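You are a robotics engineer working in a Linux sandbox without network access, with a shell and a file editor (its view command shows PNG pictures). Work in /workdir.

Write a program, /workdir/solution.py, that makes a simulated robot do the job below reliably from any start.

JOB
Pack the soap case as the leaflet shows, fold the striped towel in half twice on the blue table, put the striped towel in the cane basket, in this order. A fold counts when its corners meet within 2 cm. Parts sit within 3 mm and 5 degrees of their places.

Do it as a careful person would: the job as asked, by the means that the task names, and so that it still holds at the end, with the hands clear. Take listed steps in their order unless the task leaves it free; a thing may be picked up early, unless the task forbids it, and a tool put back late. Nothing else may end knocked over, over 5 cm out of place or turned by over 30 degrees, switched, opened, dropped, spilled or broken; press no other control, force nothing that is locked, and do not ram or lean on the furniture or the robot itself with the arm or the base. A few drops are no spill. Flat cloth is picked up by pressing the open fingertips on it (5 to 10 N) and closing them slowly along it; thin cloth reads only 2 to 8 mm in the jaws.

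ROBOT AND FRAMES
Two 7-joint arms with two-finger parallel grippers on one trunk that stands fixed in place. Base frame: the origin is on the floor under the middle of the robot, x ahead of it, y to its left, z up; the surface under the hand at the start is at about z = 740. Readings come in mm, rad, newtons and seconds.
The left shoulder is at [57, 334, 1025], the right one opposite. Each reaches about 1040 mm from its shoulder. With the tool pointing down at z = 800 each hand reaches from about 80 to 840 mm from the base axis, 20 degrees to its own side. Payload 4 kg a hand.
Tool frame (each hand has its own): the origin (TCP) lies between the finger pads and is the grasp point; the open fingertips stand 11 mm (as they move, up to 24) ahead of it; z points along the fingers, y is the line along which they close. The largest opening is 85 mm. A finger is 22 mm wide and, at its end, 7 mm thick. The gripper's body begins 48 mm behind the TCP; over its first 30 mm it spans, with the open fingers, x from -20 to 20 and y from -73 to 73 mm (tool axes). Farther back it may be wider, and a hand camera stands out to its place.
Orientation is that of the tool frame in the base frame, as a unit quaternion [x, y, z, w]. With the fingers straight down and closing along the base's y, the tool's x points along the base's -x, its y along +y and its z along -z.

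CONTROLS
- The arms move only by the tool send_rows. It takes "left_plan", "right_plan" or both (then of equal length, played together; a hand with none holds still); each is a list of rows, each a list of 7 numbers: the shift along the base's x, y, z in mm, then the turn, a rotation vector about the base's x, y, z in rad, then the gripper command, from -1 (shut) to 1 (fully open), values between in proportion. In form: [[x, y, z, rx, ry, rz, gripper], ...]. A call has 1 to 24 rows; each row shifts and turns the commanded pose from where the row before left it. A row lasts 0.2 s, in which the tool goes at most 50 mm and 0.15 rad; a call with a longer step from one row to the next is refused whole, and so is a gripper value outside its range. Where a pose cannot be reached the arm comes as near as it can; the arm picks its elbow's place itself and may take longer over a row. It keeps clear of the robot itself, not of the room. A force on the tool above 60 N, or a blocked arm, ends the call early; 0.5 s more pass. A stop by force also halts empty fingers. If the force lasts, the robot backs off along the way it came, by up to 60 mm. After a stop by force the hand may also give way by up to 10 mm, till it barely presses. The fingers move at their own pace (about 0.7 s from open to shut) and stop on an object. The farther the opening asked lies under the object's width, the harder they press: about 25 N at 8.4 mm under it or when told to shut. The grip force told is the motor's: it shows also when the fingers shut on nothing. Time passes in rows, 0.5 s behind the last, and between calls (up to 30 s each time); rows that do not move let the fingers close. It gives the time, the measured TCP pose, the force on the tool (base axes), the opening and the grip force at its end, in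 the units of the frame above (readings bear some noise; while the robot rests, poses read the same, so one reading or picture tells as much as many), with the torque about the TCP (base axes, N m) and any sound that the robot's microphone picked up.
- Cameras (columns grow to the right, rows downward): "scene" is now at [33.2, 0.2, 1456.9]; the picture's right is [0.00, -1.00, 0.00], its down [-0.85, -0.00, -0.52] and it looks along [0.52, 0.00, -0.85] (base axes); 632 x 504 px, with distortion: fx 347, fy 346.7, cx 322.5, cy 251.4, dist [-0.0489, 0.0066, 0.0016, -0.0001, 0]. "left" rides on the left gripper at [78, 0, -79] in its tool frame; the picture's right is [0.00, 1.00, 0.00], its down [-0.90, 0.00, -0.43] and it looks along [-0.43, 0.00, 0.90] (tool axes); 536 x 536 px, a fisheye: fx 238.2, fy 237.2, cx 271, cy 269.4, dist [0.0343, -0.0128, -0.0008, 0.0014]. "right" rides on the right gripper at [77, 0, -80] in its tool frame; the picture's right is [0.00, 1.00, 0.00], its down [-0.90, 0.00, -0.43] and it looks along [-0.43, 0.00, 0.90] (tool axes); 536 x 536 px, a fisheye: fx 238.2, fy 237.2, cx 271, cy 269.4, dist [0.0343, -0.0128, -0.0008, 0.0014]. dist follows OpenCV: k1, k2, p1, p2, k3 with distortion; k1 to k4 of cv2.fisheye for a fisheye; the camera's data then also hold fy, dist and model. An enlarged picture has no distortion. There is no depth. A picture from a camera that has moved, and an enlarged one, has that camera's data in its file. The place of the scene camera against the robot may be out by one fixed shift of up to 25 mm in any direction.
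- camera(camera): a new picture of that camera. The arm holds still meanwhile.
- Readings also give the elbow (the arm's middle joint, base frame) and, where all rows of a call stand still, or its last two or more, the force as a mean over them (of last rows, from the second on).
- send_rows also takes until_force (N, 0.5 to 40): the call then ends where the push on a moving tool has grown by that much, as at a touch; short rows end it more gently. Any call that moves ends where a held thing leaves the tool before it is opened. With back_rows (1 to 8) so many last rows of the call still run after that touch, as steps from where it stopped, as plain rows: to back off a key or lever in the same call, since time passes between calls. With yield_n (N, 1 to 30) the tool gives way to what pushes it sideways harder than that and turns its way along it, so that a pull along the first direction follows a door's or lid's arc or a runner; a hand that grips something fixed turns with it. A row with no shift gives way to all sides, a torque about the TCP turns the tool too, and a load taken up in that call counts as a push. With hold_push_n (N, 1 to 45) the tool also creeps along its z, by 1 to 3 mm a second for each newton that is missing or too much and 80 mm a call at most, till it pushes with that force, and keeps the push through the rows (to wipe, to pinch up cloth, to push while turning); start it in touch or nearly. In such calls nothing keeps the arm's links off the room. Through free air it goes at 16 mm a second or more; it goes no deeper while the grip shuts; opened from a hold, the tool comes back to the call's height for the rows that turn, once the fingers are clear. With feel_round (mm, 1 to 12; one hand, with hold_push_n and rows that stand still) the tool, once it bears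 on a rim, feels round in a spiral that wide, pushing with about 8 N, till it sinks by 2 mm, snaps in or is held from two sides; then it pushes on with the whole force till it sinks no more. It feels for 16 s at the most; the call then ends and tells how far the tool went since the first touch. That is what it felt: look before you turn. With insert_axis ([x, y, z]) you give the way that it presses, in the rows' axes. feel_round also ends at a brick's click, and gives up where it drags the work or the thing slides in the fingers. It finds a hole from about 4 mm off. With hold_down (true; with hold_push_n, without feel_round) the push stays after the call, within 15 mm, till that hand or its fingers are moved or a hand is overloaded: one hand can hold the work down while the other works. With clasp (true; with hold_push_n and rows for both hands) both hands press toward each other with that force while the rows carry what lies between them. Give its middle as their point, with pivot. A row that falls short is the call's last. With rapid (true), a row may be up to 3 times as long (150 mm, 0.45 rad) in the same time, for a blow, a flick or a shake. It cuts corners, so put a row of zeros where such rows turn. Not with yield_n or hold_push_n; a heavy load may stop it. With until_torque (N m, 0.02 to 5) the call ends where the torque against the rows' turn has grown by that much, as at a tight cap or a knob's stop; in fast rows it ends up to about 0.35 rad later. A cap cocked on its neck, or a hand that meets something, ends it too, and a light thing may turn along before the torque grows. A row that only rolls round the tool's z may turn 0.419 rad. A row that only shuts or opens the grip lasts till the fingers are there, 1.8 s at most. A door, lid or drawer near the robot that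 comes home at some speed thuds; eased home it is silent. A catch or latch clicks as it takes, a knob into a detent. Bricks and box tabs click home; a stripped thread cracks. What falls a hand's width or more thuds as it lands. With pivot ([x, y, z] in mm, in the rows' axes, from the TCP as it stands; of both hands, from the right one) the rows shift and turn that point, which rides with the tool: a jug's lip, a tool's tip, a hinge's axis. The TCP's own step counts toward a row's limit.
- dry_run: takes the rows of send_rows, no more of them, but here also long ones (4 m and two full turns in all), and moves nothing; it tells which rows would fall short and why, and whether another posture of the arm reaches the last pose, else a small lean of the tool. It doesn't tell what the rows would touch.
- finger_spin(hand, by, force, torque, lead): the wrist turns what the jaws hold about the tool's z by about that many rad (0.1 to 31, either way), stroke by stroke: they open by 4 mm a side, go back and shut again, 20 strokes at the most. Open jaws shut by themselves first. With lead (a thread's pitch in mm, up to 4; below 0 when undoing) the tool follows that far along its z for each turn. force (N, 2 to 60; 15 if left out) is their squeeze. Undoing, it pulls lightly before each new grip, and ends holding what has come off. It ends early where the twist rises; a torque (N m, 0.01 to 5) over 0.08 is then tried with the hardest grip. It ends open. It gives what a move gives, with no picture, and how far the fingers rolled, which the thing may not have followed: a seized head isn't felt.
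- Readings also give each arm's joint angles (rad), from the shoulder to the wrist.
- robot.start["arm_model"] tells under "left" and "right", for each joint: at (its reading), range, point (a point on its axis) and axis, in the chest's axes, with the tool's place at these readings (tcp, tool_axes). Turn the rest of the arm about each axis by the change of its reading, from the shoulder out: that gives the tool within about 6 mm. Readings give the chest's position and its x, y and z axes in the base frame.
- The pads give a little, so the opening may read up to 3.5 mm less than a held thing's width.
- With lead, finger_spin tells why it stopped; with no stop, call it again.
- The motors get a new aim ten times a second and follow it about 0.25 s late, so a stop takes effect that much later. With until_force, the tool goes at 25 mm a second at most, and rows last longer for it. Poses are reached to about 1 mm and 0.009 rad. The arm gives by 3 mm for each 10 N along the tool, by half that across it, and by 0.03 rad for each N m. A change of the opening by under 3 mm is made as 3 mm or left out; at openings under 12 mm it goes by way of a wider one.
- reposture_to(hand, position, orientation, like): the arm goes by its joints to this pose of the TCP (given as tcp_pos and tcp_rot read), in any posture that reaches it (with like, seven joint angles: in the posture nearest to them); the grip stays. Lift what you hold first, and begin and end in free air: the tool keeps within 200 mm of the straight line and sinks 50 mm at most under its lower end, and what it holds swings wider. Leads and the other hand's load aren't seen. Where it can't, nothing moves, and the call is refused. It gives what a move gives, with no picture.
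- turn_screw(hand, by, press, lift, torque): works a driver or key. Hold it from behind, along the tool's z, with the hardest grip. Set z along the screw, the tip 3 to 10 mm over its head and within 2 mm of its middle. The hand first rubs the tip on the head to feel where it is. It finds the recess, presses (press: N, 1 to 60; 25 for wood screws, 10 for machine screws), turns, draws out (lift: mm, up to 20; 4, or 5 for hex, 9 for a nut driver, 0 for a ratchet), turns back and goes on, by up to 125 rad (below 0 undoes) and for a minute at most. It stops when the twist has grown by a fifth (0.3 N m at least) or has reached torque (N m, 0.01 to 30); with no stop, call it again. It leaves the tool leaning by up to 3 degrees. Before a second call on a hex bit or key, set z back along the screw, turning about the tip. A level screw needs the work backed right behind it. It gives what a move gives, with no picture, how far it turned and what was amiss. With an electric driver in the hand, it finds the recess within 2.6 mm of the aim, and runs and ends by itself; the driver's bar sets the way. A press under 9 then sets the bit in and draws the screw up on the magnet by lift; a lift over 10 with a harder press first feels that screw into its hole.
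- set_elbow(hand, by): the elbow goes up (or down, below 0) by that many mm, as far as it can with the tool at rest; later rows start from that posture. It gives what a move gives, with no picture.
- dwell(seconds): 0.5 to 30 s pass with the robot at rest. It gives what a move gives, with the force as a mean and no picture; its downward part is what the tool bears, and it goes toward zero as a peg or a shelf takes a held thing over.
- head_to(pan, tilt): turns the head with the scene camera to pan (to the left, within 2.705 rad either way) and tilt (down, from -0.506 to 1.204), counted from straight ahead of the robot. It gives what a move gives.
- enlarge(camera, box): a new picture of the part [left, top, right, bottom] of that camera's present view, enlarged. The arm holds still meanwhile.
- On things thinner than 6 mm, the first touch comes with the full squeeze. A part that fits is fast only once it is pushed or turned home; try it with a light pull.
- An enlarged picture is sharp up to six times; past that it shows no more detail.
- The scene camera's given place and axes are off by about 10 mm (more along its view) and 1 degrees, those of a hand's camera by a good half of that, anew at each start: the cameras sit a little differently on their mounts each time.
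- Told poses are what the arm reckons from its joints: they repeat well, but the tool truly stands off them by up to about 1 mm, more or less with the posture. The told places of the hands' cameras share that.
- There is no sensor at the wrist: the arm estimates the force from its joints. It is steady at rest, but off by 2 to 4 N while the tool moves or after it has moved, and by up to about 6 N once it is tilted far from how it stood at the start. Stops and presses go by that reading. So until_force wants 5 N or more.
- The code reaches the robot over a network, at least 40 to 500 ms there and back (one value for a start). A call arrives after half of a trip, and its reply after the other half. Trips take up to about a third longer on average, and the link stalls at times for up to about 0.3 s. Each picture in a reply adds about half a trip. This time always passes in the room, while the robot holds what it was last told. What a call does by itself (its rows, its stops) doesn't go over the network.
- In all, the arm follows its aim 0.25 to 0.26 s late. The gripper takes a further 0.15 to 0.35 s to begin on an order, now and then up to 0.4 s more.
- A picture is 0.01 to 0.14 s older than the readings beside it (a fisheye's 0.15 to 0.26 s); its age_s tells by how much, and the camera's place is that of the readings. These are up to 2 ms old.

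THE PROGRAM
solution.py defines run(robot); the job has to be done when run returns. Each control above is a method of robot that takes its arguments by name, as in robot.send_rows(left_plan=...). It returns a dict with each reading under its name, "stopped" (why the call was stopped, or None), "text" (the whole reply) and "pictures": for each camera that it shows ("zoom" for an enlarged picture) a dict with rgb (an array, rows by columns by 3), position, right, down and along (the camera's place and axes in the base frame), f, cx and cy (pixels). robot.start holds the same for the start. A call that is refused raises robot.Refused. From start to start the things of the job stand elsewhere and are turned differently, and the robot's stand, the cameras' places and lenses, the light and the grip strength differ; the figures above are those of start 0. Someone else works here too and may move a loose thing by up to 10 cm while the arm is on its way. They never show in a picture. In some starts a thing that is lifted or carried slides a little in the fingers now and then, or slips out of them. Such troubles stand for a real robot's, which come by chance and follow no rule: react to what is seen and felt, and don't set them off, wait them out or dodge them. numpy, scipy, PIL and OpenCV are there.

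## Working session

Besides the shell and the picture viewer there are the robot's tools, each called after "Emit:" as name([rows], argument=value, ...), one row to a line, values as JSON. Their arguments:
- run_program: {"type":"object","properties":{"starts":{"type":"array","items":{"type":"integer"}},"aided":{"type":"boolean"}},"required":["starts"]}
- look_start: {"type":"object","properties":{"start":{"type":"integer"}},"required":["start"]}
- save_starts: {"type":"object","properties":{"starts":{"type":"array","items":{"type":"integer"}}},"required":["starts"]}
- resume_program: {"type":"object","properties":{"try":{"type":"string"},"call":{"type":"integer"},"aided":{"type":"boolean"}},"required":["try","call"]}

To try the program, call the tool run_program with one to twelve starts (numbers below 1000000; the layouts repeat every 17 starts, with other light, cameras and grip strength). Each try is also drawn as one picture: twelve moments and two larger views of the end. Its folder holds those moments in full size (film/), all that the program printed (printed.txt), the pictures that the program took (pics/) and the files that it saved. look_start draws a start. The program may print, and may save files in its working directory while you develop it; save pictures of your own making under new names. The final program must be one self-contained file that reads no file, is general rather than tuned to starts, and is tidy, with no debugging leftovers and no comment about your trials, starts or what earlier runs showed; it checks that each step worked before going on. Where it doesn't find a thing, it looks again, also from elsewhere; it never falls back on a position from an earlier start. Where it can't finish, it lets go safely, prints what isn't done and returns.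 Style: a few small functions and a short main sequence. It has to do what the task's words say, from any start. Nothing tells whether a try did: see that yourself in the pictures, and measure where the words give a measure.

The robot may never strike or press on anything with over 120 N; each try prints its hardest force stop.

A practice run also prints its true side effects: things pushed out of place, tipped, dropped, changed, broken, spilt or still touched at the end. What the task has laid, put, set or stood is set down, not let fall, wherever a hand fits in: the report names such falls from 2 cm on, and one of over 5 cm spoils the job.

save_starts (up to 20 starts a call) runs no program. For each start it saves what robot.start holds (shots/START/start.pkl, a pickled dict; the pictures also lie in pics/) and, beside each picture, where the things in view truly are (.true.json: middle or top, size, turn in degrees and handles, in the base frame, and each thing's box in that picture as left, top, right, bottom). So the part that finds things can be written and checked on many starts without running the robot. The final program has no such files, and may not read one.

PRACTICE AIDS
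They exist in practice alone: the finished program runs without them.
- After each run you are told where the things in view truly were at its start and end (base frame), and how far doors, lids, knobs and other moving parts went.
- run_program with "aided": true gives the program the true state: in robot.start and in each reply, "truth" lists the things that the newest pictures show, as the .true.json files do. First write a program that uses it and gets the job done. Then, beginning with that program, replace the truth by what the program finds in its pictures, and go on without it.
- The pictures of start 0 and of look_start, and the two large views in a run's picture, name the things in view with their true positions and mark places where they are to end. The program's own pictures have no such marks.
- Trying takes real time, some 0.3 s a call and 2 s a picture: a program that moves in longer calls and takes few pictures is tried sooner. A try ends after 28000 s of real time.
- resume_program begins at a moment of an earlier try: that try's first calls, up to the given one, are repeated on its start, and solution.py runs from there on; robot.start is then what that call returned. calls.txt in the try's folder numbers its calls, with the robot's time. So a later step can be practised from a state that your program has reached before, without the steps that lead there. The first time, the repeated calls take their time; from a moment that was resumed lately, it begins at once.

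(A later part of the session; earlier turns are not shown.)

Emit:
run_program(starts=[5748,5749,5750,5751,5752,5753,5754,5755,5756,5757,5758,5759])

```text
start 5748: the program ran to its end; ended at 384 s after 178 calls; force stops 0; side effects: none; picture: runs/074_start5748/film.png
truly, at the start (base frame, mm): copper soap case middle [592.0, 217.0, 756.0], turned -88.0 degrees; soap strainer middle [460.0, 210.0, 761.0], turned -83.0 degrees; laurel soap middle [662.0, 382.0, 757.0], turned -109.0 degrees; rose soap middle [531.0, 424.0, 757.0], turned -54.0 degrees; pumice stone middle [444.0, 364.0, 757.0], turned 18.0 degrees; henna pot middle [701.0, 439.0, 757.0], turned 90.0 degrees; copper case lid middle [752.0, 269.0, 769.0], turned -87.0 degrees; striped towel middle [599.0, -119.0, 741.0], its own corners [[448.0, 84.0, 741.0], [464.0, -317.0, 741.0], [742.0, -316.0, 741.0], [725.0, 84.0, 741.0]], 100% lying open; blue table top [750.0, -70.0, 740.0], turned -90.0 degrees; hamam basket top [655.0, -466.0, 745.0], turned -82.0 degrees
truly, at the end (base frame, mm): copper soap case middle [596.0, 213.0, 756.0], turned -88.0 degrees; soap strainer middle [597.0, 212.0, 765.0], turned -87.0 degrees; rose soap middle [596.0, 234.0, 767.0], turned -87.0 degrees; copper case lid middle [597.0, 212.0, 791.0], turned -88.0 degrees; striped towel middle [658.0, -457.0, 749.0], its own corners [[552.0, -408.0, 746.0], [558.0, -408.0, 751.0], [555.0, -401.0, 749.0], [554.0, -411.0, 748.0]], 27% lying open; blue table top [750.0, -70.0, 740.0], turned -90.0 degrees; hamam basket top [655.0, -466.0, 745.0], turned -82.0 degrees; cane basket middle [655.0, -466.0, 760.0], turned -82.0 degrees
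The job is done.

start 5749: the program ran to its end; ended at 406 s after 185 calls; force stops 0; side effects: none; picture: runs/074_start5749/film.png
truly, at the start (base frame, mm): copper soap case middle [598.0, 331.0, 756.0], turned -93.0 degrees; soap strainer middle [463.0, 303.0, 761.0], turned 115.0 degrees; laurel soap middle [531.0, 466.0, 757.0], turned -72.0 degrees; rose soap middle [513.0, 555.0, 757.0], turned -40.0 degrees; pumice stone middle [610.0, 552.0, 757.0], turned 90.0 degrees; henna pot middle [443.0, 484.0, 757.0], turned 111.0 degrees; copper case lid middle [746.0, 337.0, 769.0], turned -100.0 degrees; striped towel middle [653.0, -6.0, 741.0], its own corners [[502.0, 197.0, 741.0], [518.0, -204.0, 741.0], [796.0, -203.0, 741.0], [779.0, 198.0, 741.0]], 100% lying open; blue table top [750.0, 30.0, 740.0], turned -90.0 degrees; hamam basket top [573.0, -345.0, 745.0], turned -84.0 degrees; cane basket middle [573.0, -345.0, 760.0], turned -84.0 degrees; leaflet middle [922.0, 396.0, 873.0], turned -91.0 degrees
truly, at the end (base frame, mm): copper soap case middle [600.0, 335.0, 756.0], turned -93.0 degrees; soap strainer middle [600.0, 335.0, 765.0], turned 87.0 degrees; laurel soap middle [604.0, 397.0, 767.0], turned -92.0 degrees; copper case lid middle [601.0, 335.0, 791.0], turned -93.0 degrees; striped towel middle [585.0, -337.0, 750.0], its own corners [[479.0, -279.0, 746.0], [487.0, -287.0, 751.0], [483.0, -279.0, 748.0], [482.0, -288.0, 748.0]], 26% lying open; blue table top [750.0, 30.0, 740.0], turned -90.0 degrees; hamam basket top [573.0, -345.0, 745.0], turned -84.0 degrees; cane basket middle [573.0, -345.0, 760.0], turned -84.0 degrees
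The job is done.

start 5750: the program ran to its end; ended at 413 s after 207 calls; force stops 0; side effects: none; picture: runs/074_start5750/film.png
truly, at the start (base frame, mm): copper soap case middle [604.0, 452.0, 756.0], turned -171.0 degrees; soap strainer middle [535.0, 155.0, 761.0], turned 7.0 degrees; laurel soap middle [531.0, 298.0, 757.0], turned -133.0 degrees; rose soap middle [756.0, 441.0, 757.0], turned 122.0 degrees; pumice stone middle [808.0, 344.0, 757.0], turned -121.0 degrees; henna pot middle [732.0, 341.0, 757.0], turned 23.0 degrees; copper case lid middle [719.0, 194.0, 769.0], turned 88.0 degrees; striped towel middle [620.0, -111.0, 741.0], its own corners [[466.0, 90.0, 741.0], [488.0, -311.0, 741.0], [765.0, -306.0, 741.0], [743.0, 95.0, 741.0]], 100% lying open; blue table top [750.0, -70.0, 740.0], turned -90.0 degrees; hamam basket top [683.0, -460.0, 745.0], turned -87.0 degrees
truly, at the end (base frame, mm): copper soap case middle [607.0, 455.0, 756.0], turned -171.0 degrees; soap strainer middle [607.0, 455.0, 765.0], turned 9.0 degrees; laurel soap middle [668.0, 463.0, 767.0], turned 8.0 degrees; rose soap middle [630.0, 458.0, 767.0], turned -172.0 degrees; henna pot middle [544.0, 446.0, 767.0], turned 154.0 degrees; copper case lid middle [607.0, 455.0, 791.0], turned -171.0 degrees; striped towel middle [692.0, -455.0, 750.0], its own corners [[593.0, -389.0, 746.0], [601.0, -395.0, 751.0], [594.0, -391.0, 749.0], [593.0, -398.0, 748.0]], 27% lying open; blue table top [750.0, -70.0, 740.0], turned -90.0 degrees; hamam basket top [683.0, -460.0, 745.0], turned -87.0 degrees; cane basket middle [683.0, -460.0, 760.0], turned -87.0 degrees
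The job is done.

start 5751: the program ran to its end; ended at 486 s after 245 calls; force stops 0; side effects: none; picture: runs/074_start5751/film.png
truly, at the start (base frame, mm): copper soap case middle [550.0, 194.0, 756.0], turned 87.0 degrees; soap strainer middle [416.0, 240.0, 761.0], turned -97.0 degrees; laurel soap middle [443.0, 425.0, 757.0], turned -107.0 degrees; rose soap middle [628.0, 339.0, 757.0], turned -164.0 degrees; pumice stone middle [716.0, 350.0, 757.0], turned -43.0 degrees; henna pot middle [512.0, 373.0, 757.0], turned 172.0 degrees; copper case lid middle [685.0, 169.0, 769.0], turned -70.0 degrees; striped towel middle [536.0, -146.0, 741.0], its own corners [[374.0, 48.0, 741.0], [412.0, -351.0, 741.0], [689.0, -335.0, 741.0], [650.0, 63.0, 741.0]], 100% lying open; blue table top [700.0, -120.0, 740.0], turned -90.0 degrees; hamam basket top [624.0, -521.0, 745.0], turned -67.0 degrees
truly, at the end (base frame, mm): copper soap case middle [554.0, 190.0, 756.0], turned 87.0 degrees; soap strainer middle [554.0, 191.0, 765.0], turned -93.0 degrees; laurel soap middle [558.0, 252.0, 767.0], turned -93.0 degrees; rose soap middle [556.0, 211.0, 767.0], turned -94.0 degrees; pumice stone middle [553.0, 165.0, 767.0], turned -16.0 degrees; henna pot middle [549.0, 126.0, 767.0], turned 155.0 degrees; copper case lid middle [554.0, 189.0, 791.0], turned -93.0 degrees; striped towel middle [625.0, -513.0, 750.0], its own corners [[507.0, -496.0, 746.0], [516.0, -495.0, 750.0], [510.0, -490.0, 748.0], [515.0, -502.0, 748.0]], 27% lying open; blue table top [700.0, -120.0, 740.0], turned -90.0 degrees; hamam basket top [624.0, -521.0, 745.0], turned -67.0 degrees; cane basket middle [624.0, -521.0, 760.0], turned -67.0 degrees
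Trying again: the strainer has slipped out.
Trying again: the laurel soap has slipped out.
The job is done.

start 5752: the program ran to its end; ended at 363 s after 179 calls; force stops 0; side effects: none; picture: runs/074_start5752/film.png
truly, at the start (base frame, mm): copper soap case middle [564.0, 241.0, 756.0], turned -85.0 degrees; soap strainer middle [410.0, 264.0, 761.0], turned -81.0 degrees; laurel soap middle [719.0, 509.0, 757.0], turned 87.0 degrees; rose soap middle [678.0, 423.0, 757.0], turned 146.0 degrees; pumice stone middle [522.0, 395.0, 757.0], turned 14.0 degrees; henna pot middle [439.0, 457.0, 757.0], turned 161.0 degrees; copper case lid middle [727.0, 264.0, 769.0], turned -77.0 degrees; striped towel middle [563.0, -69.0, 741.0], its own corners [[407.0, 130.0, 741.0], [433.0, -270.0, 741.0], [710.0, -263.0, 741.0], [685.0, 137.0, 741.0]], 100% lying open; blue table top [700.0, -20.0, 740.0], turned -90.0 degrees; hamam basket top [618.0, -430.0, 745.0], turned -64.0 degrees; cane basket middle [618.0, -430.0, 760.0], turned -64.0 degrees; leaflet middle [920.0, 291.0, 873.0], turned -87.0 degrees
truly, at the end (base frame, mm): copper soap case middle [569.0, 237.0, 756.0], turned -85.0 degrees; soap strainer middle [569.0, 237.0, 765.0], turned -85.0 degrees; pumice stone middle [571.0, 213.0, 767.0], turned 6.0 degrees; copper case lid middle [569.0, 237.0, 791.0], turned -85.0 degrees; striped towel middle [623.0, -424.0, 751.0], its own corners [[502.0, -404.0, 746.0], [515.0, -410.0, 751.0], [509.0, -406.0, 749.0], [509.0, -413.0, 748.0]], 27% lying open; blue table top [700.0, -20.0, 740.0], turned -90.0 degrees; hamam basket top [618.0, -430.0, 745.0], turned -64.0 degrees; cane basket middle [618.0, -430.0, 760.0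], turned -64.0 degrees
The job is done.

start 5753: the program ran to its end; ended at 376 s after 198 calls; force stops 0; side effects: none; picture: runs/074_start5753/film.png
truly, at the start (base frame, mm): copper soap case middle [597.0, 359.0, 756.0], turned -86.0 degrees; soap strainer middle [480.0, 360.0, 761.0], turned -109.0 degrees; laurel soap middle [562.0, 544.0, 757.0], turned 179.0 degrees; rose soap middle [734.0, 557.0, 757.0], turned 60.0 degrees; pumice stone middle [446.0, 528.0, 757.0], turned 8.0 degrees; henna pot middle [625.0, 553.0, 757.0], turned -151.0 degrees; copper case lid middle [732.0, 356.0, 769.0], turned -109.0 degrees; striped towel middle [600.0, 1.0, 741.0], its own corners [[441.0, 198.0, 741.0], [473.0, -202.0, 741.0], [750.0, -191.0, 741.0], [718.0, 209.0, 741.0]], 100% lying open; blue table top [750.0, 30.0, 740.0], turned -90.0 degrees; hamam basket top [680.0, -337.0, 745.0], turned -94.0 degrees
truly, at the end (base frame, mm): copper soap case middle [601.0, 357.0, 756.0], turned -86.0 degrees; soap strainer middle [601.0, 357.0, 765.0], turned -86.0 degrees; laurel soap middle [596.0, 418.0, 767.0], turned 94.0 degrees; pumice stone middle [603.0, 332.0, 767.0], turned -1.0 degrees; copper case lid middle [601.0, 356.0, 791.0], turned -86.0 degrees; striped towel middle [682.0, -336.0, 750.0], its own corners [[587.0, -267.0, 746.0], [594.0, -271.0, 751.0], [592.0, -262.0, 749.0], [587.0, -276.0, 748.0]], 26% lying open; blue table top [750.0, 30.0, 740.0], turned -90.0 degrees; hamam basket top [680.0, -337.0, 745.0], turned -94.0 degrees; cane basket middle [680.0, -337.0, 760.0], turned -94.0 degrees
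The job is done.

start 5754: the program ran to its end; ended at 349 s after 204 calls; force stops 0; side effects: none; picture: runs/074_start5754/film.png
truly, at the start (base frame, mm): copper soap case middle [539.0, 154.0, 756.0], turned -87.0 degrees; soap strainer middle [435.0, 165.0, 761.0], turned -97.0 degrees; laurel soap middle [749.0, 412.0, 757.0], turned -21.0 degrees; rose soap middle [605.0, 386.0, 757.0], turned 101.0 degrees; pumice stone middle [540.0, 321.0, 757.0], turned -22.0 degrees; henna pot middle [666.0, 334.0, 757.0], turned 7.0 degrees; copper case lid middle [674.0, 178.0, 769.0], turned -83.0 degrees; striped towel middle [560.0, -150.0, 741.0], its own corners [[393.0, 40.0, 741.0], [441.0, -358.0, 741.0], [718.0, -335.0, 741.0], [669.0, 62.0, 741.0]], 100% lying open; blue table top [700.0, -120.0, 740.0], turned -90.0 degrees; hamam basket top [580.0, -533.0, 745.0], turned -73.0 degrees
truly, at the end (base frame, mm): copper soap case middle [542.0, 150.0, 756.0], turned -87.0 degrees; soap strainer middle [543.0, 151.0, 765.0], turned -87.0 degrees; pumice stone middle [544.0, 127.0, 767.0], turned -33.0 degrees; copper case lid middle [543.0, 150.0, 791.0], turned -87.0 degrees; striped towel middle [576.0, -532.0, 750.0], its own corners [[460.0, -497.0, 746.0], [471.0, -501.0, 751.0], [465.0, -497.0, 748.0], [466.0, -505.0, 748.0]], 27% lying open; blue table top [700.0, -120.0, 740.0], turned -90.0 degrees; hamam basket top [580.0, -533.0, 745.0], turned -73.0 degrees; cane basket middle [580.0, -533.0, 760.0], turned -73.0 degrees
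Trying again: the strainer is not in the jaws.
The job is done.

start 5755: the program ran to its end; ended at 358 s after 187 calls; force stops 0; side effects: none; picture: runs/074_start5755/film.png
truly, at the start (base frame, mm): copper soap case middle [604.0, 204.0, 756.0], turned -99.0 degrees; soap strainer middle [485.0, 214.0, 761.0], turned -100.0 degrees; laurel soap middle [537.0, 351.0, 757.0], turned -83.0 degrees; rose soap middle [580.0, 443.0, 757.0], turned 174.0 degrees; pumice stone middle [673.0, 423.0, 757.0], turned 94.0 degrees; henna pot middle [473.0, 421.0, 757.0], turned -168.0 degrees; copper case lid middle [751.0, 197.0, 769.0], turned -70.0 degrees; striped towel middle [649.0, -118.0, 741.0], its own corners [[498.0, 85.0, 741.0], [514.0, -316.0, 741.0], [791.0, -315.0, 741.0], [775.0, 85.0, 741.0]], 100% lying open; blue table top [750.0, -70.0, 740.0], turned -90.0 degrees; hamam basket top [635.0, -458.0, 745.0], turned -76.0 degrees
truly, at the end (base frame, mm): copper soap case middle [608.0, 199.0, 756.0], turned -99.0 degrees; soap strainer middle [608.0, 199.0, 765.0], turned -99.0 degrees; laurel soap middle [619.0, 259.0, 767.0], turned -99.0 degrees; copper case lid middle [609.0, 199.0, 791.0], turned -99.0 degrees; striped towel middle [636.0, -464.0, 750.0], its own corners [[525.0, -414.0, 746.0], [534.0, -424.0, 751.0], [528.0, -420.0, 749.0], [528.0, -424.0, 748.0]], 27% lying open; blue table top [750.0, -70.0, 740.0], turned -90.0 degrees; hamam basket top [635.0, -458.0, 745.0], turned -76.0 degrees; cane basket middle [635.0, -458.0, 760.0], turned -76.0 degrees
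The job is done.

start 5756: the program ran to its end; ended at 381 s after 189 calls; force stops 0; side effects: none; picture: runs/074_start5756/film.png
truly, at the start (base frame, mm): copper soap case middle [564.0, 225.0, 756.0], turned -99.0 degrees; soap strainer middle [462.0, 183.0, 761.0], turned -91.0 degrees; laurel soap middle [552.0, 416.0, 757.0], turned 91.0 degrees; rose soap middle [751.0, 452.0, 757.0], turned -118.0 degrees; pumice stone middle [632.0, 416.0, 757.0], turned -155.0 degrees; henna pot middle [432.0, 358.0, 757.0], turned 63.0 degrees; copper case lid middle [709.0, 248.0, 769.0], turned -86.0 degrees; striped towel middle [599.0, -112.0, 741.0], its own corners [[462.0, 100.0, 741.0], [453.0, -301.0, 741.0], [729.0, -318.0, 741.0], [739.0, 83.0, 741.0]], 100% lying open; blue table top [700.0, -70.0, 740.0], turned -90.0 degrees; hamam basket top [562.0, -477.0, 745.0], turned -104.0 degrees; cane basket middle [562.0, -477.0, 760.0], turned -104.0 degrees
truly, at the end (base frame, mm): copper soap case middle [567.0, 221.0, 756.0], turned -98.0 degrees; soap strainer middle [567.0, 221.0, 765.0], turned -98.0 degrees; copper case lid middle [567.0, 220.0, 791.0], turned -98.0 degrees; striped towel middle [570.0, -477.0, 750.0], its own corners [[487.0, -386.0, 746.0], [493.0, -400.0, 751.0], [490.0, -394.0, 749.0], [486.0, -399.0, 748.0]], 27% lying open; blue table top [700.0, -70.0, 740.0], turned -90.0 degrees; hamam basket top [562.0, -477.0, 745.0], turned -104.0 degrees; cane basket middle [562.0, -477.0, 760.0], turned -104.0 degrees
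Trying again: the pumice stone is not in the jaws.
The job is done.

start 5757: the program ran to its end; ended at 454 s after 208 calls; force stops 0; side effects: none; picture: runs/074_start5757/film.png
truly, at the start (base frame, mm): copper soap case middle [589.0, 248.0, 756.0], turned -75.0 degrees; soap strainer middle [430.0, 254.0, 761.0], turned -122.0 degrees; laurel soap middle [397.0, 443.0, 757.0], turned -2.0 degrees; rose soap middle [580.0, 443.0, 757.0], turned -36.0 degrees; pumice stone middle [678.0, 500.0, 757.0], turned -173.0 degrees; henna pot middle [515.0, 385.0, 757.0], turned -86.0 degrees; copper case lid middle [729.0, 295.0, 769.0], turned 95.0 degrees; striped towel middle [579.0, -69.0, 741.0], its own corners [[418.0, 126.0, 741.0], [455.0, -274.0, 741.0], [731.0, -259.0, 741.0], [693.0, 139.0, 741.0]], 100% lying open; blue table top [700.0, -20.0, 740.0], turned -90.0 degrees; hamam basket top [614.0, -440.0, 745.0], turned -117.0 degrees; cane basket middle [614.0, -440.0, 760.0], turned -117.0 degrees
truly, at the end (base frame, mm): copper soap case middle [596.0, 246.0, 756.0], turned -75.0 degrees; soap strainer middle [596.0, 246.0, 765.0], turned -75.0 degrees; laurel soap middle [581.0, 304.0, 767.0], turned -75.0 degrees; rose soap middle [590.0, 268.0, 767.0], turned -75.0 degrees; henna pot middle [612.0, 185.0, 767.0], turned -84.0 degrees; copper case lid middle [596.0, 246.0, 791.0], turned 105.0 degrees; striped towel middle [617.0, -442.0, 750.0], its own corners [[568.0, -329.0, 746.0], [568.0, -347.0, 751.0], [566.0, -339.0, 749.0], [563.0, -342.0, 748.0]], 27% lying open; blue table top [700.0, -20.0, 740.0], turned -90.0 degrees; hamam basket top [622.0, -445.0, 745.0], turned -119.0 degrees; cane basket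 middle [622.0, -445.0, 760.0], turned -119.0 degrees
Trying again: the lid does not go over the rim.
The job is done.

start 5758: the program ran to its end; ended at 427 s after 215 calls; force stops 0; side effects: none; picture: runs/074_start5758/film.png
truly, at the start (base frame, mm): copper soap case middle [562.0, 268.0, 756.0], turned -88.0 degrees; soap strainer middle [438.0, 326.0, 761.0], turned -87.0 degrees; laurel soap middle [561.0, 397.0, 757.0], turned -87.0 degrees; rose soap middle [515.0, 510.0, 757.0], turned -37.0 degrees; pumice stone middle [653.0, 438.0, 757.0], turned -3.0 degrees; henna pot middle [718.0, 460.0, 757.0], turned -87.0 degrees; copper case lid middle [671.0, 265.0, 769.0], turned -89.0 degrees; striped towel middle [604.0, -62.0, 741.0], its own corners [[438.0, 128.0, 741.0], [485.0, -270.0, 741.0], [761.0, -248.0, 741.0], [714.0, 150.0, 741.0]], 100% lying open; blue table top [700.0, -20.0, 740.0], turned -90.0 degrees; hamam basket top [653.0, -433.0, 745.0], turned -103.0 degrees; leaflet middle [875.0, 137.0, 873.0], turned -96.0 degrees; cane basket middle [653.0, -433.0, 760.0], turned -103.0 degrees
truly, at the end (base frame, mm): copper soap case middle [565.0, 264.0, 756.0], turned -88.0 degrees; soap strainer middle [565.0, 264.0, 765.0], turned -88.0 degrees; laurel soap middle [563.0, 325.0, 767.0], turned -88.0 degrees; copper case lid middle [565.0, 264.0, 791.0], turned -88.0 degrees; striped towel middle [649.0, -422.0, 751.0], its own corners [[565.0, -336.0, 746.0], [570.0, -346.0, 751.0], [569.0, -336.0, 748.0], [566.0, -345.0, 748.0]], 26% lying open; blue table top [700.0, -20.0, 740.0], turned -90.0 degrees; hamam basket top [652.0, -432.0, 745.0], turned -103.0 degrees; cane basket middle [652.0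, -432.0, 760.0], turned -103.0 degrees
Trying again: the strainer has slipped out.
The job is done.

start 5759: the program ran to its end; ended at 401 s after 201 calls; force stops 0; side effects: none; picture: runs/074_start5759/film.png
truly, at the start (base frame, mm): copper soap case middle [553.0, 304.0, 756.0], turned -85.0 degrees; soap strainer middle [430.0, 349.0, 761.0], turned -88.0 degrees; laurel soap middle [607.0, 453.0, 757.0], turned 169.0 degrees; rose soap middle [679.0, 471.0, 757.0], turned -117.0 degrees; pumice stone middle [594.0, 540.0, 757.0], turned -21.0 degrees; henna pot middle [511.0, 464.0, 757.0], turned 57.0 degrees; copper case lid middle [670.0, 315.0, 769.0], turned -90.0 degrees; striped towel middle [594.0, -16.0, 741.0], its own corners [[430.0, 176.0, 741.0], [473.0, -223.0, 741.0], [749.0, -203.0, 741.0], [706.0, 195.0, 741.0]], 100% lying open; blue table top [700.0, 30.0, 740.0], turned -90.0 degrees; hamam basket top [562.0, -390.0, 745.0], turned -71.0 degrees; cane basket middle [562.0, -390.0, 760.0], turned -71.0 degrees
truly, at the end (base frame, mm): copper soap case middle [556.0, 301.0, 756.0], turned -85.0 degrees; soap strainer middle [556.0, 301.0, 765.0], turned -85.0 degrees; laurel soap middle [550.0, 363.0, 767.0], turned 95.0 degrees; henna pot middle [562.0, 237.0, 767.0], turned 49.0 degrees; copper case lid middle [557.0, 301.0, 791.0], turned -85.0 degrees; striped towel middle [567.0, -383.0, 749.0], its own corners [[453.0, -354.0, 746.0], [460.0, -357.0, 750.0], [456.0, -350.0, 748.0], [456.0, -357.0, 748.0]], 27% lying open; blue table top [700.0, 30.0, 740.0], turned -90.0 degrees; hamam basket top [562.0, -390.0, 745.0], turned -71.0 degrees; cane basket middle [562.0, -390.0, 760.0],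 turned -71.0 degrees
Trying again: the pumice stone is not in the jaws.
The job is done.
```

Emit:
look_start(start=5751)

```text
time: 0.0
left_tcp_pos: [297.6, 586.2, 1072.3]
left_tcp_rot: [-0.001, 1.0, 0.001, 0.0]
left_contact_force: [0.0, 0.0, 0.0]
left_torque: [0.0, 0.0, 0.0]
left_opening: 85.2
left_grip_force: 0.1
left_joint angles: [-0.784, 0.096, 0.049, 1.674, -0.005, 1.372, -2.311]
left_elbow: [85.0, 361.9, 1444.0]
right_tcp_pos: [507.5, -194.8, 1041.1]
right_tcp_rot: [0.0, 1.0, 0.0, 0.001]
right_contact_force: [0.0, 0.0, 0.0]
right_torque: [0.0, 0.0, 0.0]
right_opening: 85.2
right_grip_force: 0.1
right_joint angles: [-0.22, 0.52, -0.857, 1.365, 0.389, 1.429, 2.517]
right_elbow: [257.9, -381.9, 1392.1]
chest position: [0.1, 0.1, 1024.7]
chest axes: [[1.0, 0.0, 0.0], [0.0, 1.0, 0.0], [0.0, 0.0, 1.0]]
head pan, tilt: [-0.176, 0.984]
pictures: runs/075_start5751/pics/000_scene.png, runs/075_start5751/pics/000_right.png, runs/075_start5751/pics/000_left.png
```

View /workdir/runs/075_start5751/pics/000_scene.png

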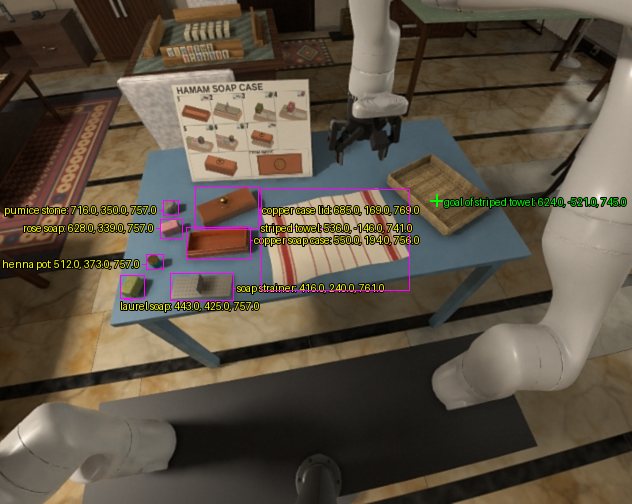

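```bash
cd /workdir && ls runs/075_start5751 runs/075_start5751/pics; cat runs/075_start5751/pics/000_scene.true.json 2>/dev/null | head -c 2500; ls shots | tr '\n' ' '; ls my | tr '\n' ' ' | head -c 1500
```

```text
runs/075_start5751:
pics

runs/075_start5751/pics:
000_left.json
000_left.png
000_right.json
000_right.png
000_scene.json
000_scene.png
0 1 10 11 12 13 14 15 16 2 3 4 5 6 7 8 9 a.png a1.png a2.png a3.png a4.png a5.png a6.png b.png inspect.pkl inspect2.pkl leaf.png leaf0.png leafA.png leafB.png m.png mounts034.pkl ov0.png ov1.png ov2.png p1.png p2.png p3.png p5.png p6.png packets.pkl strips.pkl 
```

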